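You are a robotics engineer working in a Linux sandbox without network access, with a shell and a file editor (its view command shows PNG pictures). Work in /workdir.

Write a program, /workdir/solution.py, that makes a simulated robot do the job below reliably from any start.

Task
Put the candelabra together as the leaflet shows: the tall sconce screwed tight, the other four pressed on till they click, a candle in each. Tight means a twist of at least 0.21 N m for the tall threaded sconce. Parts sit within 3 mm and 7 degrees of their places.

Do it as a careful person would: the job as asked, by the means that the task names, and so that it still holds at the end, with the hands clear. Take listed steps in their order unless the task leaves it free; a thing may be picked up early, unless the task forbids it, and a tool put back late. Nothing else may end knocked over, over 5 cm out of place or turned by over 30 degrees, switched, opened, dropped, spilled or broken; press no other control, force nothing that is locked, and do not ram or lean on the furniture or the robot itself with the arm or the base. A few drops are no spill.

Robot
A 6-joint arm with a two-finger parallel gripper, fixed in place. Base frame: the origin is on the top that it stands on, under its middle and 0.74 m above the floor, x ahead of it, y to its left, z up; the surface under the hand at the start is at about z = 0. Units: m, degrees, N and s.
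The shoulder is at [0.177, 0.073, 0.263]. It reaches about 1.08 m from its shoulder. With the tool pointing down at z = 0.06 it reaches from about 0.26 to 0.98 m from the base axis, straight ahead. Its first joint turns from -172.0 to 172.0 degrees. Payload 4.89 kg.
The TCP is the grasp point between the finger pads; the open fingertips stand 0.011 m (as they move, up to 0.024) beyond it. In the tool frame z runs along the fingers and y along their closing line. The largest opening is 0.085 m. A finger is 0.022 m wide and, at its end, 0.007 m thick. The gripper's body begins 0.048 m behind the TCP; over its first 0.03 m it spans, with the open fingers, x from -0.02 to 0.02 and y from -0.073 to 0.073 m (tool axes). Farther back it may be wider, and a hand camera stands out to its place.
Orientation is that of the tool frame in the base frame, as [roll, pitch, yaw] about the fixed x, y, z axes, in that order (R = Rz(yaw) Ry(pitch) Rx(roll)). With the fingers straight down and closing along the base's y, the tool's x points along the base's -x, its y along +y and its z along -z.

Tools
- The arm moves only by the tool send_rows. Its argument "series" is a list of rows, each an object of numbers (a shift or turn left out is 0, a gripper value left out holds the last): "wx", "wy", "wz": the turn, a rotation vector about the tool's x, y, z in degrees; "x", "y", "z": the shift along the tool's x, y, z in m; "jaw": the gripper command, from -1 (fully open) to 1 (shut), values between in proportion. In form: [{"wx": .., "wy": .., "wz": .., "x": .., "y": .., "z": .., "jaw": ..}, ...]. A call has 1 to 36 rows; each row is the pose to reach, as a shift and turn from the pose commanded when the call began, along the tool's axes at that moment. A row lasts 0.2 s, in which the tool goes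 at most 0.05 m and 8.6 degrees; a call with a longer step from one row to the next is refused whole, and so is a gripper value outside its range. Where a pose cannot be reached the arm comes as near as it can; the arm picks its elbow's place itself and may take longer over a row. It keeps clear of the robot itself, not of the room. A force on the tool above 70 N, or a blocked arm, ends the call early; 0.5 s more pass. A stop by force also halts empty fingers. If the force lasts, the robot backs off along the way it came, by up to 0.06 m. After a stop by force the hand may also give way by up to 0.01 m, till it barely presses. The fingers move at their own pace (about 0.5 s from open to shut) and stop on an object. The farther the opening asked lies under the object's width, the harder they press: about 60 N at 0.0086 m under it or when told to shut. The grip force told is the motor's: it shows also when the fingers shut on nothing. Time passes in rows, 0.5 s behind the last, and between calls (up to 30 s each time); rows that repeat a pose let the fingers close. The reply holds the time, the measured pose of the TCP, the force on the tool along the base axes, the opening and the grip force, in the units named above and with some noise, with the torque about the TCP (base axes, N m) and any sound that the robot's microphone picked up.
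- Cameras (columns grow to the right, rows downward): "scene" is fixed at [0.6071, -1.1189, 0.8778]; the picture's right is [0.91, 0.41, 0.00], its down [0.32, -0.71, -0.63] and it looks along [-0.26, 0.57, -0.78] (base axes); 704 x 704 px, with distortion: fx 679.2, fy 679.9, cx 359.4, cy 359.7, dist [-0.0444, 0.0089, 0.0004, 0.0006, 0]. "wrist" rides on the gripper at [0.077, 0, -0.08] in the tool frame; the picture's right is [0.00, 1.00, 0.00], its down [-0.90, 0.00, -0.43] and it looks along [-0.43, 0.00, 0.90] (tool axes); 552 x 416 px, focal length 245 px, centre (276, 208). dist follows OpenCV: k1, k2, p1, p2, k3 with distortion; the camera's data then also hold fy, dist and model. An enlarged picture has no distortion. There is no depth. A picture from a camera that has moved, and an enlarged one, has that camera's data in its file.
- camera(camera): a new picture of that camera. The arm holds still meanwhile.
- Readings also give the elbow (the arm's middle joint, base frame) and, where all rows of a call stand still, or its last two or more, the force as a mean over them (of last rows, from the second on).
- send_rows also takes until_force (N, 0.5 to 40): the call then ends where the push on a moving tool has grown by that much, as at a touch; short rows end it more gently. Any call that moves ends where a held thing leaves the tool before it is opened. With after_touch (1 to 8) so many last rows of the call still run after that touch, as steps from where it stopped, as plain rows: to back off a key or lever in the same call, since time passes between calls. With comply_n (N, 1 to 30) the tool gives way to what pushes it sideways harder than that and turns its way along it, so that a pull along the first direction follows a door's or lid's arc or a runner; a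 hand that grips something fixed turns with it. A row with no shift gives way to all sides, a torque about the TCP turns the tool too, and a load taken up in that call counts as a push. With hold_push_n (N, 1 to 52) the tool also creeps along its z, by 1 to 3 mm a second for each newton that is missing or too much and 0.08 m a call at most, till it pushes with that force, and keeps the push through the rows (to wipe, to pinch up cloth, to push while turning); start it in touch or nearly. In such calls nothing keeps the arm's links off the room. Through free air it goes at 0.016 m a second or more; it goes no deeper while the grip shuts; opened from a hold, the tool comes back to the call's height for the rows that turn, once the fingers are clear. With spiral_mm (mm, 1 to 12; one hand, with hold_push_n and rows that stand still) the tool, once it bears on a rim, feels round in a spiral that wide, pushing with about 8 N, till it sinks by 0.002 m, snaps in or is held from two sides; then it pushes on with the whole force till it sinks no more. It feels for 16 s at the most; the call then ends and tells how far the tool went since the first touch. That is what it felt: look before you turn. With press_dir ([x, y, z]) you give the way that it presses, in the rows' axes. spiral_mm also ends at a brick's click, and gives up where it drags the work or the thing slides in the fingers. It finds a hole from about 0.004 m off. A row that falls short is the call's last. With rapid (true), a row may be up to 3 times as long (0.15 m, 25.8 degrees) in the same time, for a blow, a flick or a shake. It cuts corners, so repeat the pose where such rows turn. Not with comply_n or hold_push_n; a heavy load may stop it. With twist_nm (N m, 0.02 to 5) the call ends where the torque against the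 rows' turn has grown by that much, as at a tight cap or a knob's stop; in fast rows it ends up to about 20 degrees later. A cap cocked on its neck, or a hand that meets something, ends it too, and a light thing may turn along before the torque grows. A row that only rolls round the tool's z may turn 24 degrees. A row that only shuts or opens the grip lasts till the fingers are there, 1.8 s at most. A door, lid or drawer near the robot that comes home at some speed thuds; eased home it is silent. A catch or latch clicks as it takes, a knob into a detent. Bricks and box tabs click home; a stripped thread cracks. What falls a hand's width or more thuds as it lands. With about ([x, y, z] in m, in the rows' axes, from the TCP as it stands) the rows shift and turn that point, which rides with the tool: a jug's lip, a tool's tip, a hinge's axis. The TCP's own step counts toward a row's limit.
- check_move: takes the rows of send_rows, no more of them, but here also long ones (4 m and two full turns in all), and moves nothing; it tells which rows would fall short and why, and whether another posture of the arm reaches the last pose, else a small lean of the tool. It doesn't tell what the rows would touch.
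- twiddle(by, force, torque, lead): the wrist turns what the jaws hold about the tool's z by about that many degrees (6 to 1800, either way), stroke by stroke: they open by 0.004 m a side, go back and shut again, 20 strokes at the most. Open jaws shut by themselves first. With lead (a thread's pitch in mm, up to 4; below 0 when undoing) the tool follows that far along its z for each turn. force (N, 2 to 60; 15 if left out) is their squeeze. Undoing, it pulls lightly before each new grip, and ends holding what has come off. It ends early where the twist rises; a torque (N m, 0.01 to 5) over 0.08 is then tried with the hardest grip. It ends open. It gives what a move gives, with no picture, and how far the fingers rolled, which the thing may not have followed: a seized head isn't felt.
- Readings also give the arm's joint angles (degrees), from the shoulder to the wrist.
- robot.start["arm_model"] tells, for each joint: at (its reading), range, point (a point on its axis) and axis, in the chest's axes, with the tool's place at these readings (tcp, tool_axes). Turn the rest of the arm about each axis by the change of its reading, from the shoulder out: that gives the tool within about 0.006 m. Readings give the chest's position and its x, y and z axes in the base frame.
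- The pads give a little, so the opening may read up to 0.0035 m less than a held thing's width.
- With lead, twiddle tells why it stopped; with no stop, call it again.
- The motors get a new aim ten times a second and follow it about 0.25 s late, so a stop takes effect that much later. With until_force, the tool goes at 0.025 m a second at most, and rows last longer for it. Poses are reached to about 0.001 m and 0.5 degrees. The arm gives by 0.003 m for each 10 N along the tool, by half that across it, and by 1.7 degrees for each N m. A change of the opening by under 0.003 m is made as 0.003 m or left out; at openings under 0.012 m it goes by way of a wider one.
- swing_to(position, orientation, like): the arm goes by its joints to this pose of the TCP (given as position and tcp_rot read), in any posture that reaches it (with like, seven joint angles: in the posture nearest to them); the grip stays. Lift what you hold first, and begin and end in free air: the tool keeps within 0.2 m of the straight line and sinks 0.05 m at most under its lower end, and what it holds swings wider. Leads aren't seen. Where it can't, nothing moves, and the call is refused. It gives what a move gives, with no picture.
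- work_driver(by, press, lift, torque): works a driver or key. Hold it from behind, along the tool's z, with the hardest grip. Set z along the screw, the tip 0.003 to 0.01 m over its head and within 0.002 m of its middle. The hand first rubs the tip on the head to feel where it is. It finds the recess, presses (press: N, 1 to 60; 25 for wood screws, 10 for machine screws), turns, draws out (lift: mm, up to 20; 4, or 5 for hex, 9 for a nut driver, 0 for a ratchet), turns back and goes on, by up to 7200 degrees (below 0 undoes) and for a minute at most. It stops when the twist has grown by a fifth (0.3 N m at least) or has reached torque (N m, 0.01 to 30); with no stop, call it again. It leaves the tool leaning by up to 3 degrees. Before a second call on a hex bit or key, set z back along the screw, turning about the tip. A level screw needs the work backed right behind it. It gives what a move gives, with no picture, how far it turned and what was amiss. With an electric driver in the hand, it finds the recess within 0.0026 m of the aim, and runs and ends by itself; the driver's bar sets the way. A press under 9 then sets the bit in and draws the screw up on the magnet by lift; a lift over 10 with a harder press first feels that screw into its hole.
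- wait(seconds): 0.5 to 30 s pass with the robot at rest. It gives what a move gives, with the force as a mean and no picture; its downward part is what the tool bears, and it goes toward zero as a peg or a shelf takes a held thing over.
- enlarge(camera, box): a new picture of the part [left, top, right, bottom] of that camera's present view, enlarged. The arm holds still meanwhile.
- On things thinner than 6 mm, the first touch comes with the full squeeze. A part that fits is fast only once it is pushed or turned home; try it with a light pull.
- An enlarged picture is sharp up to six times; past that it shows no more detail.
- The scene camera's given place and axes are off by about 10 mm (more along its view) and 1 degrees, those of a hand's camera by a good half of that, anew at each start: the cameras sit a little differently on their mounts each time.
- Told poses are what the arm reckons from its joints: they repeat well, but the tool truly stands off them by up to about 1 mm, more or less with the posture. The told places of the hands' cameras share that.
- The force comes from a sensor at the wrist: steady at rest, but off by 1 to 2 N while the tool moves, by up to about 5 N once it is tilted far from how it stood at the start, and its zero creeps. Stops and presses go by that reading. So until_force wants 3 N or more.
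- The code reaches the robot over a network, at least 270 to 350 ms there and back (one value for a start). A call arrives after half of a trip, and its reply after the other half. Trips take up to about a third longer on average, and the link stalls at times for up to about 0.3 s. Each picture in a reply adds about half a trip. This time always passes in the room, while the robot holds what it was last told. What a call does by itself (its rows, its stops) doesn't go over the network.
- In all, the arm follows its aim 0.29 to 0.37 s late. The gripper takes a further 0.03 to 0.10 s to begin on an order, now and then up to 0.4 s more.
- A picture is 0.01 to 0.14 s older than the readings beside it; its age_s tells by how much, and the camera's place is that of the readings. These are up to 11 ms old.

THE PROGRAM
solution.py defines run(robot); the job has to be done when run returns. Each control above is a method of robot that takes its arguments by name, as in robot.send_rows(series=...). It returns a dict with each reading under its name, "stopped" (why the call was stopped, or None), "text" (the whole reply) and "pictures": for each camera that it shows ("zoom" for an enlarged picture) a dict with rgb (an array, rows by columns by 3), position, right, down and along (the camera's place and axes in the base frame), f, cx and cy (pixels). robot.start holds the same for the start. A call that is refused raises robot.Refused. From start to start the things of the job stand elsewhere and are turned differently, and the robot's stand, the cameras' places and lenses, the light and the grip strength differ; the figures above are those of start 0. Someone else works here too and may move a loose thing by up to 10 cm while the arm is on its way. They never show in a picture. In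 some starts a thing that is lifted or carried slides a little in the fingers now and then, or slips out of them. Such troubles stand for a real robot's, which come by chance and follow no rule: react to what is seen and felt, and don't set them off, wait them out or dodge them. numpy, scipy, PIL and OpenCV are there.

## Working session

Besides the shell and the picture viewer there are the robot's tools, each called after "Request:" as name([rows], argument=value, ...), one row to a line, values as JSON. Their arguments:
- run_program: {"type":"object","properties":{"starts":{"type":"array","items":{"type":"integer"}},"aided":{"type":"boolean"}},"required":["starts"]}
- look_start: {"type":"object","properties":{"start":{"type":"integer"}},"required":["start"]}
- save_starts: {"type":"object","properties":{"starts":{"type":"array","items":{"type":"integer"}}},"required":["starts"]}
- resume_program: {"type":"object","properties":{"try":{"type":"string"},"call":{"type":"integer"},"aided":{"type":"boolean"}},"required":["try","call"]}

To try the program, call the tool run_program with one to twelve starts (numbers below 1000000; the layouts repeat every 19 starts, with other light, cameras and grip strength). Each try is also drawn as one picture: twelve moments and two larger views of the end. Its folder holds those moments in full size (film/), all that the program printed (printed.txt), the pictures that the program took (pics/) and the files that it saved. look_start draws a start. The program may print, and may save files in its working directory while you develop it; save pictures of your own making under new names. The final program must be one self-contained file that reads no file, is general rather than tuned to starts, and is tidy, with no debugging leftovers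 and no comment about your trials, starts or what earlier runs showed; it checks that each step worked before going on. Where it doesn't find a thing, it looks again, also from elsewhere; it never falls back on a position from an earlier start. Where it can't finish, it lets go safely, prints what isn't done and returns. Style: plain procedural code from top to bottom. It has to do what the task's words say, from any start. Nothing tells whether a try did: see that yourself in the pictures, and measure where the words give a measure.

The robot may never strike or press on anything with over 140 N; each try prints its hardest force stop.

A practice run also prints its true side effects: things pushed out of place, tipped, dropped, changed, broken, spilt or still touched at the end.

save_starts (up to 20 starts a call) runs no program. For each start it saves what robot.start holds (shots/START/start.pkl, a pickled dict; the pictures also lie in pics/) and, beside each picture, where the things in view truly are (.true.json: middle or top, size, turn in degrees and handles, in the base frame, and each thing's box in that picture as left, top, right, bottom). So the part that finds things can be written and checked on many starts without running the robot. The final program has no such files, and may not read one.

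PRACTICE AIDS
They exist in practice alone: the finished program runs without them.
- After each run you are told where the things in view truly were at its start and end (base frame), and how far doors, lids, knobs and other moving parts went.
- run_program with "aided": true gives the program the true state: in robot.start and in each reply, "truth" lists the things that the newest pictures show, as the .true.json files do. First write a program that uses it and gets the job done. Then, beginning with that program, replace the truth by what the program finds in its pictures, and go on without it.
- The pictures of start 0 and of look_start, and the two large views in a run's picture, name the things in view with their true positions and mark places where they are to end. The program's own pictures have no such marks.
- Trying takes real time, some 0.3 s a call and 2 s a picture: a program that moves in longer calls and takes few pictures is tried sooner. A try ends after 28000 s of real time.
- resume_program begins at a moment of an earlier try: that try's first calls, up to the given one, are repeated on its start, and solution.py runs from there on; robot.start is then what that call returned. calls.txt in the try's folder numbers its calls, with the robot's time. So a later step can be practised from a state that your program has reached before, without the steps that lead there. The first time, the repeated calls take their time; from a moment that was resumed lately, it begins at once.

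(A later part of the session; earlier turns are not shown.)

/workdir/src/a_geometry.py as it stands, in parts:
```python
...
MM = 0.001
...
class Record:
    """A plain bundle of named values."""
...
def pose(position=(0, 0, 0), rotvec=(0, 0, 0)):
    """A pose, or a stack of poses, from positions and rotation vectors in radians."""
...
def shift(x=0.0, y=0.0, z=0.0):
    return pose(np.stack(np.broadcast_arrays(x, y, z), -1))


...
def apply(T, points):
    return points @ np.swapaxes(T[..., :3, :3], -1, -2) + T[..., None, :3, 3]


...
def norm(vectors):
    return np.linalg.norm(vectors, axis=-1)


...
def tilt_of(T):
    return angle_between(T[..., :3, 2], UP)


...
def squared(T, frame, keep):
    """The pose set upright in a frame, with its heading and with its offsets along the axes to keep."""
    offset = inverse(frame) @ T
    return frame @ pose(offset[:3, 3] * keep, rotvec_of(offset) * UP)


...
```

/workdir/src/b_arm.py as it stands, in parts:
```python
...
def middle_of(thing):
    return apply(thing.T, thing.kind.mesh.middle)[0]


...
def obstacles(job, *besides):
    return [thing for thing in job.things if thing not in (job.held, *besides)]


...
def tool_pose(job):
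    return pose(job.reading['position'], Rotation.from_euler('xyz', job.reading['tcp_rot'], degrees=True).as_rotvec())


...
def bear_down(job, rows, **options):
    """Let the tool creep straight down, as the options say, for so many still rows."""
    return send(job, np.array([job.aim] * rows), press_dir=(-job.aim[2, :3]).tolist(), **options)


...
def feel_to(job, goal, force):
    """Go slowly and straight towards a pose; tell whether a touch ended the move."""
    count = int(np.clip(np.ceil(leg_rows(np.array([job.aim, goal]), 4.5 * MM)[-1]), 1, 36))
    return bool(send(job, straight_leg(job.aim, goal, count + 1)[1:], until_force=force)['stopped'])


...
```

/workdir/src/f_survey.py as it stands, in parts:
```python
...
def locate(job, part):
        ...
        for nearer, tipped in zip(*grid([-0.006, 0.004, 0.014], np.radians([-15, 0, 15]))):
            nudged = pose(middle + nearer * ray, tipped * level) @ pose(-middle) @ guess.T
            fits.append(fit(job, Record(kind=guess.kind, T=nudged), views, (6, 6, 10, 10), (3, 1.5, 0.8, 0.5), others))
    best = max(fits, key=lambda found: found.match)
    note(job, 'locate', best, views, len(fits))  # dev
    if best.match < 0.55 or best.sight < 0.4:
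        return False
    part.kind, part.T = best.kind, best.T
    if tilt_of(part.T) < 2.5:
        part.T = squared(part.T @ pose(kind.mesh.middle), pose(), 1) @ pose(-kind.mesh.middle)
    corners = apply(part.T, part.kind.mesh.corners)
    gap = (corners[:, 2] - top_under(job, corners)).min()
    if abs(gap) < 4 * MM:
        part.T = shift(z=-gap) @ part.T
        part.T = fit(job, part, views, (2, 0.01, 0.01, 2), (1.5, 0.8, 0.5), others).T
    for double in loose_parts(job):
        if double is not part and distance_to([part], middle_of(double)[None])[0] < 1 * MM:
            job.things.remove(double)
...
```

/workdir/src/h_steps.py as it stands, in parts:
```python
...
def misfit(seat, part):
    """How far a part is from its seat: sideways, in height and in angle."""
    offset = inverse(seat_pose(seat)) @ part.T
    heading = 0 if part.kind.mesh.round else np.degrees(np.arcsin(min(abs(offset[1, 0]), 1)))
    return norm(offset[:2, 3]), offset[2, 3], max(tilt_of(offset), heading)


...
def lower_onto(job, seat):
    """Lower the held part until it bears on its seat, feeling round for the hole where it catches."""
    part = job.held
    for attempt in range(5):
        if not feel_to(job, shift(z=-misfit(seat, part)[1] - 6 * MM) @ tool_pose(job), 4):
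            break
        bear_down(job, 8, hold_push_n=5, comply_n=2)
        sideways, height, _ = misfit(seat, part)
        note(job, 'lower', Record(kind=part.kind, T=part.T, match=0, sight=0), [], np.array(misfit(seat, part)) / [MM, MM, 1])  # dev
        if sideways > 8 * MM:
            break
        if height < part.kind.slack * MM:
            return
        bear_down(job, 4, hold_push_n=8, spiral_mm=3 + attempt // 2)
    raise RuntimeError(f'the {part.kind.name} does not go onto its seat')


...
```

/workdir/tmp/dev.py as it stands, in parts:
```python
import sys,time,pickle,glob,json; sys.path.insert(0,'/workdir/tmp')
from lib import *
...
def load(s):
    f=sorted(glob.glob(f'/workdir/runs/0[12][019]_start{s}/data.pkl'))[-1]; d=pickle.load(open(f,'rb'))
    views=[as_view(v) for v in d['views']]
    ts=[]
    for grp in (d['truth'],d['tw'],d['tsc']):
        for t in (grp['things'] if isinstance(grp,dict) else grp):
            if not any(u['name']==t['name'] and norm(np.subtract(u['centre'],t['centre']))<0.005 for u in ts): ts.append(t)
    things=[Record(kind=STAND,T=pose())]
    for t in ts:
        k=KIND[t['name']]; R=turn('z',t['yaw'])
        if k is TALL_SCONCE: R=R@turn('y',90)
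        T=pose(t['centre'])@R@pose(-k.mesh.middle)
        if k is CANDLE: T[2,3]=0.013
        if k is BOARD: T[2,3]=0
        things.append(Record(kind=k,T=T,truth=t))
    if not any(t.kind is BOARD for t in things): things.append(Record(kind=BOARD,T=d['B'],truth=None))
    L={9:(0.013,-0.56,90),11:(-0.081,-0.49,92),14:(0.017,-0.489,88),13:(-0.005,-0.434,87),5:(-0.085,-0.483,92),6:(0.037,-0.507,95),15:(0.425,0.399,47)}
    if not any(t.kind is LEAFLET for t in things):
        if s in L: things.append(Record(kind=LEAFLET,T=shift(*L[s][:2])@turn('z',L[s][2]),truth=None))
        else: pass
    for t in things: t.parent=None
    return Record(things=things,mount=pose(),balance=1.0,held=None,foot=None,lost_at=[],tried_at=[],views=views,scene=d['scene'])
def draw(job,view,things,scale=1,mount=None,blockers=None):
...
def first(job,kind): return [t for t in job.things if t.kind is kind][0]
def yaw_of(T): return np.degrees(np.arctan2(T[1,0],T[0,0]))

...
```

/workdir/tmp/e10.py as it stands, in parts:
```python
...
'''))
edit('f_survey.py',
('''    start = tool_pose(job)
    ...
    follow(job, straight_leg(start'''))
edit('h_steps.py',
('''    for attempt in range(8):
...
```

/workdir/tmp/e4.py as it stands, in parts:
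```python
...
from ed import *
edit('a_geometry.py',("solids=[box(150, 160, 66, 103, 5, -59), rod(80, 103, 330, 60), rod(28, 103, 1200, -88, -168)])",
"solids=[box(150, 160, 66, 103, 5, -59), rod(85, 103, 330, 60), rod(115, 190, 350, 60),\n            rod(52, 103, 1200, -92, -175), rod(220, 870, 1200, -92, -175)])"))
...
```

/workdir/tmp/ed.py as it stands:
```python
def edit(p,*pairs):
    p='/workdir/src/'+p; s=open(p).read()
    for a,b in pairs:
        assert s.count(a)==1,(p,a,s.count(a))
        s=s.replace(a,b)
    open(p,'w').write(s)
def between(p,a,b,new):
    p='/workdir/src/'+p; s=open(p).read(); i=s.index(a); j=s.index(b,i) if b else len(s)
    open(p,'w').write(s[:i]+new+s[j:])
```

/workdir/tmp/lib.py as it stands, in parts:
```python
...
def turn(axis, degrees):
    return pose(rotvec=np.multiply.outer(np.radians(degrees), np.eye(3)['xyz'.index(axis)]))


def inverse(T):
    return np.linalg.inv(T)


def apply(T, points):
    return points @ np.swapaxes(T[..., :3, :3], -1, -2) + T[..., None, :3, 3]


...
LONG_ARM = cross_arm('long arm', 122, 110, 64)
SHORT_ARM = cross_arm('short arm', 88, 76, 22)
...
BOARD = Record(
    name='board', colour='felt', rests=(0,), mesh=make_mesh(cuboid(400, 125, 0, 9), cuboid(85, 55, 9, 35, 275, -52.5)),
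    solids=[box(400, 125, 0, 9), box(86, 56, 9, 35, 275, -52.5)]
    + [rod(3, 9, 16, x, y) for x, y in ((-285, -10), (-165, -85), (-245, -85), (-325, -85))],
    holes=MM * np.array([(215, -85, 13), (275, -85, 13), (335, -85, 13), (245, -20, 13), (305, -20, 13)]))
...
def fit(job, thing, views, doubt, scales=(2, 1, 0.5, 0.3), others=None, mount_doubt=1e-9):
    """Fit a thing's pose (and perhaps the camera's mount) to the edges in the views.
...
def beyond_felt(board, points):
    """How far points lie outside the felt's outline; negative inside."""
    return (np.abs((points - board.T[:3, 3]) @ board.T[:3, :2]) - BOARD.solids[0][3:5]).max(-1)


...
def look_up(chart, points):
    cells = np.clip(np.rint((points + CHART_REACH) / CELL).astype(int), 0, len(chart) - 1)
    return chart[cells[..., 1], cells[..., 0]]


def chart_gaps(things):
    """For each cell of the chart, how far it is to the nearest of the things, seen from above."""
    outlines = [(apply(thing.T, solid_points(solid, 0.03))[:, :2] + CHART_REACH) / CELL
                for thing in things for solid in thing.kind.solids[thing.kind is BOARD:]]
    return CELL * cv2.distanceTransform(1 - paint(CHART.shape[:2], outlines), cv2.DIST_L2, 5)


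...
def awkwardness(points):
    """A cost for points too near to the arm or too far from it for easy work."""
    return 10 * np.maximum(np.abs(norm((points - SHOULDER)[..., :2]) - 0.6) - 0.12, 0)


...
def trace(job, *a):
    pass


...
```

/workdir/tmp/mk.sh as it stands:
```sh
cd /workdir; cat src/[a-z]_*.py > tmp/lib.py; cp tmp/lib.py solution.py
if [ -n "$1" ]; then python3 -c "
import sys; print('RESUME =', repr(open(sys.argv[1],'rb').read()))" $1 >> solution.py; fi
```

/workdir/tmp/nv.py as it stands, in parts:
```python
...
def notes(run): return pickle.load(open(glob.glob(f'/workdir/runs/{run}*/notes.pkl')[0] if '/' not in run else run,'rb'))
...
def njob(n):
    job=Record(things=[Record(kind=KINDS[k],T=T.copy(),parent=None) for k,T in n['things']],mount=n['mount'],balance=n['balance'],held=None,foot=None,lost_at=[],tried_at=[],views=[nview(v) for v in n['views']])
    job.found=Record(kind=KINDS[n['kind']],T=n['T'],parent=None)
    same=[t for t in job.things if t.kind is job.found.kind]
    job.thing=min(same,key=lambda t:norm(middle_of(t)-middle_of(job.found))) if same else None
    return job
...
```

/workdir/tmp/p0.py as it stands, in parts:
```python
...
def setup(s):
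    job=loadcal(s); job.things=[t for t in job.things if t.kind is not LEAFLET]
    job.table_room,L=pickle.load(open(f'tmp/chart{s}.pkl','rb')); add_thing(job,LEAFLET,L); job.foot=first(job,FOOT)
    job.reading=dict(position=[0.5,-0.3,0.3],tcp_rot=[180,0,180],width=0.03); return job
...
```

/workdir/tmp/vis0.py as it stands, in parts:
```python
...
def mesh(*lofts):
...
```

```bash
cd /workdir && cat > tmp/e11.py <<'EOF'
import sys; sys.path.insert(0,'/workdir/tmp')
from ed import *
edit('a_geometry.py',
('''    return points @ np.swapaxes(T[..., :3, :3], -1, -2) + T[..., None, :3, 3]''','''    return np.atleast_2d(points) @ np.swapaxes(T[..., :3, :3], -1, -2) + T[..., None, :3, 3]'''))
edit('h_steps.py',
('''    for attempt in range(5):
        if not feel_to(job, shift(z=-misfit(seat, part)[1] - 6 * MM) @ tool_pose(job), 4):
            break
        bear_down''','''    for attempt in range(7):
        if not feel_to(job, shift(z=-misfit(seat, part)[1] - 6 * MM) @ tool_pose(job), 4):
            break
        touched = misfit(seat, part)[1]
        bear_down'''),
('''        bear_down(job, 4, hold_push_n=8, spiral_mm=3 + attempt // 2)
''','''        if touched - height < 4 * MM:
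            bear_down(job, 4, hold_push_n=8, spiral_mm=3 + attempt // 3)
'''))
EOF
python3 tmp/e11.py; sed -i 's/lost_at=\[\],tried_at=\[\],/lost_at=[],tried_at=[],shunned=[],dice=np.random.default_rng(0),/' tmp/dev.py tmp/nv.py; sh tmp/mk.sh; cat tmp/nv.py
cat > tmp/q1.py <<'EOF'
from nv import *
for run in ('028_start16','023_start4','022_start8'):
    N=pickle.load(open(f'/workdir/runs/{run}/notes.pkl','rb'))
    for i,n in enumerate(N):
        if n['tag']!='locate': continue
        job=njob(n); f=job.found
        if tilt_of(f.T)>10: continue
        others=[t for t in job.things if norm(middle_of(t)-middle_of(f))>0.015 or t.kind is not f.kind]
        a=fit(job,f,job.views,(4,3,6,8),(0.8,0.5),others)
        flat=Record(kind=f.kind,T=squared(f.T@pose(f.kind.mesh.middle),pose(),1)@pose(-f.kind.mesh.middle))
        b=fit(job,flat,job.views,(4,3,0.01,8),(3,1.5,0.8,0.5),others)
        print(run,i,f.kind.name,'tilt %.1f m %.3f flat %.3f'%(tilt_of(f.T),a.match,b.match), (middle_of(b)-middle_of(a))/MM)
EOF
cd tmp && python3 q1.py
```

```text
from dev import *
import lib
def notes(run): return pickle.load(open(glob.glob(f'/workdir/runs/{run}*/notes.pkl')[0] if '/' not in run else run,'rb'))
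KINDS={k.name:k for k in (*PARTS,BOARD,LEAFLET,STAND)}
def nview(v):
    rgb=cv2.imdecode(v['png'],-1)
    return Record(rgb=rgb,told=v['told'],hand=Record(kind=hand_kind(v['width']),T=v['tool']),f=v['f'],centre=v['centre'],smooth=cv2.GaussianBlur(rgb.astype(np.float32),(0,0),0.9))
def njob(n):
    job=Record(things=[Record(kind=KINDS[k],T=T.copy(),parent=None) for k,T in n['things']],mount=n['mount'],balance=n['balance'],held=None,foot=None,lost_at=[],tried_at=[],shunned=[],dice=np.random.default_rng(0),views=[nview(v) for v in n['views']])
    job.found=Record(kind=KINDS[n['kind']],T=n['T'],parent=None)
    same=[t for t in job.things if t.kind is job.found.kind]
    job.thing=min(same,key=lambda t:norm(middle_of(t)-middle_of(job.found))) if same else None
    return job
if __name__=='__main__':
    N=notes(sys.argv[1]); ims=[]; labs=[]
    for a in sys.argv[4:]:
        k,_,sel=a.partition(':'); n=N[int(k)]; job=njob(n)
        for i,v in enumerate(job.views):
            if sel and str(i) not in sel: continue
            others=[t for t in job.things if t is not job.thing]
            im=draw(job,v,[t for t in others if t.kind is not STAND] if n['tag'] in('survey','foot') else [],1,blockers=None)
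            for u in outline(v,v.told@job.mount,job.found.kind.mesh,job.found.T,others)[1]: cv2.circle(im,(int(u[0]*16),int(u[1]*16)),12,(255,0,255),-1,cv2.LINE_AA,4)
            ims.append(im); labs.append('%s.%d %s'%(k,i,n['tag']))
    sheet(ims,int(sys.argv[2]),int(sys.argv[3]),'tmp/g.png',labs)
028_start16 1 foot tilt 6.6 m 0.573 flat 0.277 [-5.85  0.18  4.61]
028_start16 14 long arm tilt 0.5 m 0.665 flat 0.633 [0.22 0.19 0.43]
028_start16 23 bead tilt 0.9 m 0.801 flat 0.796 [ 0.02 -0.03 -0.06]
028_start16 31 short arm tilt 4.2 m 0.711 flat 0.662 [ 0.36 -0.06  0.28]
028_start16 49 tall sconce tilt 0.2 m 0.694 flat 0.692 [ 0.03 -0.03 -0.  ]
028_start16 58 drip sconce tilt 0.2 m 0.841 flat 0.842 [-0.   -0.01  0.  ]
028_start16 69 drip sconce tilt 0.1 m 0.823 flat 0.823 [ 0.01  0.   -0.  ]
028_start16 77 drip sconce tilt 0.3 m 0.849 flat 0.852 [-0.01 -0.01  0.  ]
028_start16 85 drip sconce tilt 0.2 m 0.846 flat 0.845 [-0.01  0.    0.  ]
028_start16 88 drip sconce tilt 0.2 m 0.823 flat 0.822 [ 0.01 -0.01 -0.01]
028_start16 96 candle tilt 0.2 m 0.893 flat 0.888 [-0.06 -0.16 -0.  ]
028_start16 104 candle tilt 0.3 m 0.897 flat 0.896 [-0.13 -0.19  0.01]
028_start16 112 candle tilt 0.2 m 0.906 flat 0.900 [-0.11 -0.14  0.02]
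028_start16 120 candle tilt 0.1 m 0.906 flat 0.905 [-0.06 -0.1   0.01]
028_start16 128 candle tilt 0.4 m 0.909 flat 0.902 [-0.19 -0.17  0.01]
023_start4 1 foot tilt 0.3 m 0.614 flat 0.599 [-0.   -0.22  0.02]
023_start4 5 long arm tilt 0.4 m 0.752 flat 0.746 [-0.02 -0.06 -0.02]
023_start4 14 bead tilt 0.4 m 0.661 flat 0.662 [ 0.   -0.03 -0.01]
023_start4 23 short arm tilt 1.1 m 0.777 flat 0.761 [ 0.04 -0.02  0.01]
023_start4 34 tall sconce tilt 0.1 m 0.737 flat 0.736 [-0.01  0.03 -0.  ]
023_start4 43 drip sconce tilt 0.2 m 0.850 flat 0.846 [-0.    0.02 -0.  ]
023_start4 51 drip sconce tilt 0.2 m 0.814 flat 0.813 [ 0.01  0.01 -0.02]
023_start4 59 drip sconce tilt 0.2 m 0.831 flat 0.830 [ 0.01  0.01 -0.01]
023_start4 68 drip sconce tilt 0.2 m 0.852 flat 0.848 [-0.01  0.01 -0.02]
023_start4 76 candle tilt 0.4 m 0.889 flat 0.880 [0.17 0.25 0.  ]
023_start4 88 candle tilt 0.2 m 0.922 flat 0.917 [-0.02  0.12 -0.02]
023_start4 100 candle tilt 0.2 m 0.914 flat 0.909 [ 0.09  0.19 -0.02]
023_start4 112 candle tilt 0.3 m 0.841 flat 0.827 [ 0.    0.02 -0.05]
023_start4 124 candle tilt 0.3 m 0.794 flat 0.779 [ 0.02  0.02 -0.02]
023_start4 136 candle tilt 0.2 m 0.919 flat 0.920 [-0.01  0.1  -0.  ]
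023_start4 148 candle tilt 0.1 m 0.886 flat 0.873 [ 0.    0.02 -0.03]
023_start4 160 candle tilt 0.4 m 0.914 flat 0.904 [ 0.04  0.27 -0.01]
022_start8 1 foot tilt 0.1 m 0.567 flat 0.564 [-0.1  -0.03 -0.01]
022_start8 4 short arm tilt 0.5 m 0.791 flat 0.771 [ 0.01 -0.02 -0.03]
022_start8 6 short arm tilt 0.7 m 0.752 flat 0.749 [ 0.01 -0.02  0.  ]
022_start8 8 short arm tilt 1.4 m 0.730 flat 0.728 [ 0.11 -0.06  0.16]
022_start8 9 long arm tilt 0.4 m 0.781 flat 0.774 [ 0.   -0.06 -0.  ]
022_start8 16 bead tilt 0.9 m 0.799 flat 0.796 [-0.01 -0.02 -0.  ]
022_start8 24 short arm tilt 2.2 m 0.704 flat 0.692 [ 0.21 -0.04  0.37]
022_start8 33 tall sconce tilt 0.8 m 0.771 flat 0.771 [-0.05  0.05  0.  ]
022_start8 41 tall sconce tilt 0.6 m 0.830 flat 0.830 [ 0.01  0.01 -0.  ]
022_start8 44 tall sconce tilt 1.8 m 0.822 flat 0.821 [ 0.01 -0.01  0.  ]
022_start8 49 tall sconce tilt 0.2 m 0.811 flat 0.810 [ 0.01  0.02 -0.01]
022_start8 51 drip sconce tilt 0.1 m 0.824 flat 0.826 [ 0. -0. -0.]
022_start8 56 drip sconce tilt 0.2 m 0.848 flat 0.847 [0.   0.   0.02]
022_start8 59 drip sconce tilt 0.3 m 0.845 flat 0.844 [ 0.01  0.   -0.01]
022_start8 64 drip sconce tilt 1.1 m 0.580 flat 0.568 [ 0.13  0.12 -0.16]
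022_start8 65 drip sconce tilt 2.1 m 0.643 flat 0.626 [-0.06  0.11  0.03]
022_start8 70 drip sconce tilt 1.2 m 0.607 flat 0.603 [ 0.03  0.05 -0.03]
022_start8 75 drip sconce tilt 0.8 m 0.718 flat 0.714 [-0.03  0.02 -0.06]
022_start8 77 drip sconce tilt 0.4 m 0.744 flat 0.741 [-0.02 -0.01  0.02]
022_start8 82 drip sconce tilt 0.2 m 0.812 flat 0.812 [0.   0.02 0.  ]
```

```bash
cd /workdir && cat > tmp/e12.py <<'EOF'
import sys; sys.path.insert(0,'/workdir/tmp')
from ed import *
edit('f_survey.py',
('''    if tilt_of(part.T) < 2.5:
''','''    level_bar = not part.kind.mesh.round and abs(part.T[2, 0]) < 0.02
    if tilt_of(part.T) < (8 if level_bar else 2.5):
'''))
EOF
python3 tmp/e12.py; sh tmp/mk.sh; cd tmp; timeout 560 python3 p1.py 0 1 3 15 16 18 2>&1 | cut -c1-400
```

```text
Traceback (most recent call last):
  File "/workdir/tmp/p1.py", line 26, in <module>
    job.table_room,L=pickle.load(open(f'tmp/chart{s}.pkl','rb')); add_thing(job,LEAFLET,L)
                                 ~~~~^^^^^^^^^^^^^^^^^^^^^^^^^^
FileNotFoundError: [Errno 2] No such file or directory: 'tmp/chart0.pkl'
```

```bash
cd /workdir; (timeout 560 python3 tmp/p1.py 0 1 2 3 4 5 6 7 8 9 > tmp/o1.txt 2>&1 &  timeout 560 python3 tmp/p1.py 10 11 12 13 14 15 16 17 18 > tmp/o2.txt 2>&1; wait); cat tmp/o1.txt tmp/o2.txt | cut -c1-500
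```

```text
0 18s foot moves 61 to [ 320. -560.    9.]; t0 l0 w12+8; foot stays; long  aside(t8 l8 w24+8 ->0 2.5s); tall  aside(t37 l52 w29+8 ->0 1.6s); drip  aside(t7 l7 w28+8 ->0 0.5s)
1 11s foot moves 91 to [ 500. -500.    0.]; t7 l0 w12+8; foot stays; tall  aside(t34 l60 w29+8 ->0 3.2s); drip  aside(t8 l7 w28+8 ->0 0.7s)
2 8s foot moves 30 to [640. 180.   9.]; t0 l0 w12+8; foot stays; tall  aside(t30 l60 w29+8 ->0 0.7s); candl t7 l7 w21+8
3 8s foot moves 64 to [ 460. -540.    0.]; t4 l0 w12+8; foot stays; tall  aside(t31 l60 w29+8 ->0 0.5s); drip  aside(t8 l7 w28+8 ->0 0.5s)
4 7s foot stays; tall  aside(t30 l60 w29+8 ->0 0.4s)
5 10s foot moves 42 to [ 240. -540.    9.]; t0 l0 w12+8; foot stays; short aside(t15 l15 w24+8 ->0 0.8s); tall  aside(t19 l60 w29+8 ->0 0.8s); drip  aside(t8 l7 w28+8 ->0 0.6s); candl t8 l8 w21+8
6 13s foot moves 150 to [ 520. -480.    0.]; t0 l0 w12+8; foot stays; long  aside(t15 l15 w24+8 ->0 1.1s); tall  aside(t17 l82 w29+8 ->90 3.4s); tall  aside(t45 l45 w29+8 ->0 0.3s); drip  aside(t15 l15 w28+8 ->0 0.5s); drip  aside(t7 l7 w28+8 ->0 0.7s)
7 7s foot moves 110 to [ 500. -500.    0.]; t0 l0 w12+8; foot stays; tall  aside(t43 l45 w29+8 ->0 0.5s); drip  aside(t8 l8 w28+8 ->0 0.5s)
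8 7s foot stays; tall  aside(t45 l45 w29+8 ->0 0.4s); drip  aside(t8 l8 w28+8 ->0 0.6s)
9 19s foot moves 128 to [ 500. -500.    0.]; t0 l0 w12+8; foot stays; tall  aside(t15 l90 w42+8 ->90 10.9s); tall  aside(t52 l38 w29+8 ->0 0.7s); drip  aside(t7 l7 w28+8 ->0 0.6s)
10 18s foot stays; tall  aside(t0 l90 w29+8 ->90 6.4s); tall  aside(t45 l45 w29+8 ->0 0.3s); drip  aside(t22 l22 w28+8 ->0 0.5s)
11 10s foot moves 100 to [ 400. -540.    0.]; t0 l0 w12+8; foot stays; short aside(t15 l15 w24+8 ->0 0.9s); tall  aside(t33 l60 w29+8 ->0 0.6s); candl t8 l8 w21+8
12 14s foot stays; long  aside(t10 l10 w24+8 ->0 5.0s); short aside(t15 l15 w24+8 ->0 0.5s); tall  aside(t42 l60 w29+8 ->0 1.3s); drip  aside(t22 l22 w28+8 ->0 0.6s)
13 54s foot moves 96 to [ 460. -400.    0.]; t0 l0 w12+8; foot stays; short aside(t15 l15 w24+8 ->0 0.9s); candl aside(t15 l15 w21+8 ->0 13.6s); candl aside(t8 l7 w21+8 ->0 12.5s); candl aside(t0 l0 w21+8 ->0 13.6s); tall  aside(t30 l90 w42+8 ->90 5.8s); tall  aside(t30 l60 w29+8 ->0 0.3s); candl t8 l8 w21+8
14 10s foot stays; tall  aside(t17 l82 w29+8 ->90 3.4s); tall  aside(t38 l52 w29+8 ->0 0.4s); drip  aside(t15 l15 w28+8 ->0 0.5s)
15 20s foot moves 213 to [800.  60.   0.]; t0 l0 w12+8; foot stays; long  aside(t7 l7 w24+8 ->0 0.9s); tall  aside(t23 l90 w42+8 ->90 11.1s); tall  aside(t45 l45 w29+8 ->0 0.5s); drip  aside(t8 l8 w28+8 ->0 0.6s); candl t7 l7 w21+8
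16 12s foot moves 78 to [ 500. -540.    0.]; t7 l0 w12+8; foot stays; tall  aside(t41 l60 w29+8 ->0 1.5s); drip  aside(t19 l30 w28+8 ->0 0.6s); drip  aside(t8 l7 w28+8 ->0 0.8s)
17 10s foot moves 132 to [ 460. -500.    0.]; t0 l0 w12+8; foot stays; tall  aside(t15 l90 w29+8 ->90 1.3s); tall  aside(t45 l45 w29+8 ->0 0.4s); drip  aside(t8 l7 w28+8 ->0 0.5s)
18 9s foot moves 143 to [ 280. -560.    9.]; t0 l0 w12+8; foot stays; long  aside(t10 l10 w24+8 ->0 2.1s); tall  aside(t44 l45 w29+8 ->0 0.4s); drip  aside(t8 l7 w28+8 ->0 0.5s)
```

```bash
cd /workdir; cat > tmp/q2.py <<'EOF'
from p0 import *
for s in range(19):
    job=setup(s); b=first(job,BOARD); F=inverse(b.T)@job.foot.T
    gaps=chart_gaps(obstacles(job,job.foot))
    poses=job.foot.T @ turn('z', np.array([0, 90]))
    sconces = apply(poses, MM * np.array([(0, 0, 0), (LONG_ARM.pin, 0, 0), (-LONG_ARM.pin, 0, 0),(0, SHORT_ARM.pin, 0), (0, -SHORT_ARM.pin, 0)]))
    gap = (look_up(gaps, sconces) - [0.075, 0.023, 0.023, 0.023, 0.023]).min(1)
    print(s,'beyond %.0f'%(beyond_felt(b,job.foot.T[:3,3])/MM),'local',(F[:3,3]/MM).round(),'tilt %.1f head %.0f'%(tilt_of(F),yaw_of(F)%90),'gap',(gap/MM).round(),'awk',awkwardness(sconces).max(1))
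EOF
python3 tmp/q2.py
```

```text
0 beyond -55 local [-51. -70.   8.] tilt 0.1 head 89 gap [-3. 13.] awk [0.53 0.22]
1 beyond 6 local [  -3. -131.    7.] tilt 6.5 head 12 gap [61. 35.] awk [0.47 0.14]
2 beyond -101 local [ -0. -24.   9.] tilt 0.0 head 90 gap [-13.  13.] awk [0. 0.]
3 beyond 52 local [  72. -177.    5.] tilt 4.2 head 75 gap [ 9. -3.] awk [0. 0.]
4 beyond -114 local [ 37. -11.   8.] tilt 0.3 head 81 gap [17. 45.] awk [0.38 0.14]
5 beyond -73 local [-32. -52.   8.] tilt 0.0 head 72 gap [55. 19.] awk [0. 0.]
6 beyond -43 local [ 28. -82.   9.] tilt 0.0 head 19 gap [-9. 31.] awk [0. 0.]
7 beyond -8 local [   3. -117.    9.] tilt 0.1 head 20 gap [29.  5.] awk [0.2  0.53]
8 beyond -107 local [ 15. -18.   9.] tilt 0.1 head 7 gap [37.  9.] awk [0. 0.]
9 beyond -26 local [-21. -99.   9.] tilt 0.1 head 65 gap [19. 51.] awk [0.1  0.35]
10 beyond -84 local [ 20. -41.   8.] tilt 0.1 head 18 gap [31. 47.] awk [0. 0.]
11 beyond -19 local [  12. -106.    9.] tilt 0.1 head 90 gap [51. 41.] awk [0. 0.]
12 beyond -100 local [  0. -25.   9.] tilt 0.0 head 0 gap [ 9. 27.] awk [0. 0.]
13 beyond -5 local [  47. -120.    8.] tilt 0.2 head 61 gap [57. 31.] awk [0.73 0.43]
14 beyond -78 local [-23. -47.   9.] tilt 0.1 head 64 gap [39.  7.] awk [0.09 0.  ]
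15 beyond -104 local [ 13. -21.   9.] tilt 0.1 head 85 gap [-23.  13.] awk [0. 0.]
16 beyond 3 local [  16. -128.    8.] tilt 6.7 head 74 gap [37. 69.] awk [0.04 0.15]
17 beyond -42 local [ 44. -83.   9.] tilt 0.1 head 13 gap [17. 47.] awk [0.12 0.  ]
18 beyond -10 local [ -70. -115.    8.] tilt 0.1 head 1 gap [9. 9.] awk [0.9 0.6]
```

Request:
run_program(starts=[13,7], aided=true)

```text
start 13: the program ran to its end; ended at 1420 s after 538 calls; force stops 0; side effects: none; picture: runs/029_start13/film.png
truly, at the start (base frame, m): iron candelabra foot middle [0.365, -0.402, 0.069], turned 151.0 degrees; long cross arm middle [0.162, -0.71, 0.018], turned 80.0 degrees; short red candle middle [0.33, -0.235, 0.068], turned 90.0 degrees; short red candle middle [0.33, -0.175, 0.068], turned 90.0 degrees; short cross arm middle [0.17, -0.215, 0.018], turned 90.0 degrees; short red candle middle [0.33, -0.115, 0.068], turned 90.0 degrees; short red candle middle [0.265, -0.205, 0.068], turned 90.0 degrees; oak spacer bead middle [0.25, -0.65, 0.025], turned 90.0 degrees; short red candle middle [0.265, -0.145, 0.068], turned 90.0 degrees; drip sconce middle [0.252, -0.777, 0.026], turned -39.0 degrees; drip sconce middle [0.35, -0.79, 0.026], turned 41.0 degrees; drip sconce middle [0.396, -0.686, 0.017], turned 48.0 degrees; drip sconce middle [0.338, -0.568, 0.026], turned -70.0 degrees; tall threaded sconce middle [0.213, -0.165, 0.024], turned -55.0 degrees; blue felt board middle [0.245, -0.45, 0.018], turned 90.0 degrees; candelabra leaflet middle [-0.005, -0.434, 0.133], turned 87.0 degrees
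truly, at the end (base frame, m): iron candelabra foot middle [0.459, -0.399, 0.06], turned 180.0 degrees; long cross arm middle [0.459, -0.399, 0.064], turned 180.0 degrees; short red candle middle [0.349, -0.398, 0.133], turned 90.0 degrees; short red candle middle [0.569, -0.4, 0.133], turned 84.0 degrees; short cross arm middle [0.46, -0.399, 0.106], turned 89.0 degrees; short red candle middle [0.459, -0.474, 0.175], turned 75.0 degrees; short red candle middle [0.46, -0.399, 0.184], turned 104.0 degrees; oak spacer bead middle [0.46, -0.399, 0.082], turned 119.0 degrees; short red candle middle [0.46, -0.323, 0.175], turned 97.0 degrees; drip sconce middle [0.349, -0.398, 0.083], turned -31.0 degrees; drip sconce middle [0.569, -0.399, 0.083], turned 62.0 degrees; drip sconce middle [0.46, -0.323, 0.125], turned 60.0 degrees; drip sconce middle [0.459, -0.475, 0.125], turned -52.0 degrees; tall threaded sconce middle [0.459, -0.399, 0.129], turned -171.0 degrees; blue felt board middle [0.245, -0.45, 0.018], turned 90.0 degrees
The candelabra is put together.
time 1420 calls 538 cpu 124

start 7: the program ran to its end; ended at 1403 s after 532 calls; force stops 0; side effects: none; picture: runs/029_start7/film.png
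truly, at the start (base frame, m): iron candelabra foot middle [0.412, -0.564, 0.069], turned -160.0 degrees; long cross arm middle [0.2, -0.842, 0.018], turned 93.0 degrees; short red candle middle [0.379, -0.352, 0.068], turned 90.0 degrees; short red candle middle [0.379, -0.292, 0.068], turned 90.0 degrees; short cross arm middle [0.219, -0.349, 0.018], turned 87.0 degrees; short red candle middle [0.378, -0.232, 0.068], turned 90.0 degrees; short red candle middle [0.314, -0.323, 0.068], turned 90.0 degrees; oak spacer bead middle [0.32, -0.709, 0.025], turned -144.0 degrees; short red candle middle [0.313, -0.263, 0.068], turned 90.0 degrees; drip sconce middle [0.308, -0.853, 0.026], turned 90.0 degrees; drip sconce middle [0.384, -0.892, 0.026], turned 90.0 degrees; drip sconce middle [0.414, -0.807, 0.026], turned -96.0 degrees; drip sconce middle [0.412, -0.71, 0.026], turned 10.0 degrees; tall threaded sconce middle [0.282, -0.512, 0.024], turned 135.0 degrees; candelabra leaflet middle [0.039, -0.612, 0.133], turned 86.0 degrees
truly, at the end (base frame, m): iron candelabra foot middle [0.5, -0.496, 0.06], turned -176.0 degrees; long cross arm middle [0.5, -0.496, 0.064], turned 94.0 degrees; short red candle middle [0.492, -0.387, 0.133], turned 93.0 degrees; short red candle middle [0.507, -0.606, 0.133], turned 94.0 degrees; short cross arm middle [0.499, -0.497, 0.106], turned -176.0 degrees; short red candle middle [0.575, -0.492, 0.175], turned 94.0 degrees; short red candle middle [0.424, -0.502, 0.175], turned 94.0 degrees; oak spacer bead middle [0.499, -0.496, 0.082], turned -116.0 degrees; short red candle middle [0.5, -0.497, 0.184], turned 98.0 degrees; drip sconce middle [0.508, -0.606, 0.083], turned 109.0 degrees; drip sconce middle [0.492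, -0.386, 0.083], turned 38.0 degrees; drip sconce middle [0.423, -0.502, 0.125], turned -86.0 degrees; drip sconce middle [0.575, -0.492, 0.125], turned 34.0 degrees; tall threaded sconce middle [0.5, -0.496, 0.129], turned -69.0 degrees; blue felt board middle [0.296, -0.568, 0.018], turned 90.0 degrees
Trying again: the fingers did not close on the drip sconce as they should.
Trying again: the drip sconce does not go onto its seat.
The candelabra is put together.
time 1402 calls 532 cpu 71
```

```bash
cd /workdir && cat > tmp/sm.py <<'EOF'
"""compact summary of a run's notes: only the unusual ones"""
import sys,re
for run in sys.argv[1:]:
    print('==',run)
    prev=None
    for l in open(f'/workdir/runs/{run}/trace.txt'):
        l=l.rstrip()
        if l.startswith('##'): print(l[3:].split(', cpu')[0].replace('checkpoint','CP').replace('after call','@'),end=' | '); continue
        if l.startswith('#'):
            m=re.match(r'# (\d+) \[(\d+)\] (\d+)s (\w+) (.*?) at \[(.*?)\] tilt ([\d.]+) yaw (\S+) m([\d.]+) s([\d.]+) (.*)',l)
            tag,kind,tilt,match,rest=m[4],m[5],float(m[7]),float(m[9]),m[11]
            e=re.search(r'err \[(.*?)\] ttilt (\d+)',rest)
            bad=False
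            if e and tag not in('rested',):
                err=[float(x) for x in e[1].split()]; bad=max(abs(err[0]),abs(err[1]))>1.9 or abs(err[2])>2.4 or abs(tilt-float(e[2]))>2.5
            if tag in('locate','second','grasp','foot') and match<0.56: bad=True
            if tag=='lower':
                v=[float(x) for x in re.search(r'\[(.*?)\]',rest)[1].split()]; bad=v[0]>1.5 or v[1]>(7 if kind.startswith('tall') else 3) or v[2]>1.5
            if tag=='seated':
                v=[float(x) for x in re.search(r'\[(.*?)\]',rest)[1].split()]; bad=v[0]>1.8 or abs(v[1])>1.5 or v[2]>2
            if tag=='place' or tag=='locate' and (tilt>3 or kind==prev): bad=True
            if tag=='locate': prev=kind if kind not in ('candle','drip sconce') else None
            if bad: print('\n  ',l[2:190],end='')
        elif re.search(r'thud|crack|left the|blocked|above 70|clatter|knock',l): print('\n  !!',l[:230],end='')
    print()
EOF
python3 tmp/sm.py 029_start13 029_start7
```

```text
== 029_start13

   4 [43] 120s place foot at [ 460. -400.   60.] tilt 0.0 yaw 0.0 m0.00 s0.00 False
   7 [72] 190s place foot at [ 459.3 -400.    59.6] tilt 0.0 yaw -0.3 m0.00 s0.00 TrueCP 1 @ 72, 190 s | CP 2 @ 94, 250 s | 
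   22 [116] 300s second bead at [ 459.3 -401.1   80.8] tilt 0.6 yaw -105.2 m0.80 s0.83 [ 0.2 -0.5 -0.7] err [-0.7 -2.1 -1.2] ttilt 0 tyaw 119.0CP 3 @ 116, 300 s | 
   27 [139] 356s locate short arm at [ 199.3 -540.    17.4] tilt 4.5 yaw -90.1 m0.74 s0.84 20 err [-0.7 -1.  -0.6] ttilt 0 tyaw 90.0CP 4 @ 159, 403 s | 
   35 [163] 409s locate tall sconce at [ 215.3 -166.    23.7] tilt 90.4 yaw -45.5 m0.85 s0.99 2 err [ 0.3 -1.  -0.3] ttilt 90 tyaw 7.0
   40 [186] 477s locate tall sconce at [ 215.4 -165.7   22.3] tilt 90.3 yaw -4.5 m0.87 s1.00 2 err [ 0.4 -0.7 -1.7] ttilt 90 tyaw 7.0
   45 [207] 543s locate tall sconce at [ 215.2 -165.7   22.6] tilt 90.1 yaw 3.4 m0.88 s1.00 2 err [ 0.2 -0.7 -1.4] ttilt 90 tyaw 7.0
   50 [230] 609s locate tall sconce at [ 215.2 -165.5   22.7] tilt 90.2 yaw 2.4 m0.81 s1.00 2 err [ 0.2 -0.5 -1.3] ttilt 90 tyaw 7.0
   53 [250] 667s locate tall sconce at [508.8 -17.4  13.9] tilt 90.6 yaw 16.2 m0.85 s0.93 2 err [-0.2 -1.4 -1.1] ttilt 90 tyaw -120.0
   56 [268] 713s locate tall sconce at [520.4  80.4  20. ] tilt 0.1 yaw -1.0 m0.72 s1.00 20 err [ 0.4 -0.6 -1. ] ttilt 0 tyaw 156.0CP 5 @ 305, 910 s | CP 6 @ 329, 967 s | CP 7 @ 357, 1033 s | CP 8 @ 385, 1097 s | CP 9 @ 410, 1156 s | CP 10 @ 433, 1204 s | CP 11 @ 454, 1250 s | CP 12 @ 476, 1300 s | CP 13 @ 499, 1352 s | CP 14 @ 520, 1398 s | 
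== 029_start7

   4 [42] 103s place foot at [ 500. -500.   60.] tilt 0.0 yaw 90.0 m0.00 s0.00 False
   7 [71] 178s place foot at [ 499.  -500.3   60.3] tilt 0.0 yaw -89.3 m0.00 s0.00 TrueCP 1 @ 71, 178 s | CP 2 @ 99, 252 s | 
   22 [118] 290s grasp bead at [ 499.6 -499.7  195.8] tilt 0.2 yaw 30.8 m0.53 s0.99 0.53 0.53 [ 0.1 -0.1 -0.3] err [-0.4 -0.7 -0.2] ttilt 0 tyaw -119.0CP 3 @ 125, 309 s | CP 4 @ 147, 363 s | 
   34 [151] 372s locate tall sconce at [ 283.7 -510.5   23.3] tilt 89.8 yaw -125.1 m0.85 s1.00 2 err [-0.3 -0.5  0.3] ttilt 90 tyaw 47.0
   37 [167] 414s locate tall sconce at [ 259.8 -580.    30.2] tilt 0.1 yaw -0.4 m0.82 s0.94 2 err [-1.2 -1.   0.2] ttilt 0 tyaw -45.0CP 5 @ 205, 619 s | CP 6 @ 256, 745 s | CP 7 @ 280, 802 s | CP 8 @ 303, 857 s | 
   82 [336] 937s lower drip sconce at [ 497.4 -390.3   88.7] tilt 0.1 yaw 60.9 m0.00 s0.00 [0.2 5.9 0. ]
   83 [339] 946s lower drip sconce at [ 496.  -389.8   89.1] tilt 0.9 yaw 61.0 m0.00 s0.00 [1.1 6.3 0.9]
   84 [342] 956s lower drip sconce at [ 493.9 -389.5   88.9] tilt 1.5 yaw 61.1 m0.00 s0.00 [3.1 6.  1.5]
   85 [345] 966s lower drip sconce at [ 492.2 -389.8   89.3] tilt 2.1 yaw 61.3 m0.00 s0.00 [4.5 6.4 2.1]
   86 [348] 977s lower drip sconce at [ 491.6 -388.8   88.6] tilt 3.1 yaw 61.3 m0.00 s0.00 [5.  5.7 3.1]
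   87 [351] 989s lower drip sconce at [ 492.  -387.3   88.8] tilt 3.8 yaw 61.3 m0.00 s0.00 [5.  5.9 3.8]
   88 [354] 1000s lower drip sconce at [ 489.9 -387.6   88.4] tilt 4.8 yaw 60.8 m0.00 s0.00 [6.5 5.6 4.7]
   89 [359] 1025s grasp drip sconce at [ 459.2 -433.4  375.2] tilt 0.2 yaw 59.8 m0.66 s0.87 0.66 0.79 [ 0.3 -0.1 -2.4] err [-0.8 -0.4  1.2] ttilt 5 tyaw 105.0CP 9 @ 402, 1133 s | CP 10 @ 424, 1181 s | CP 11 @ 447, 1231 s | CP 12 @ 469, 1280 s | CP 13 @ 491, 1329 s | CP 14 @ 514, 1380 s | 
```

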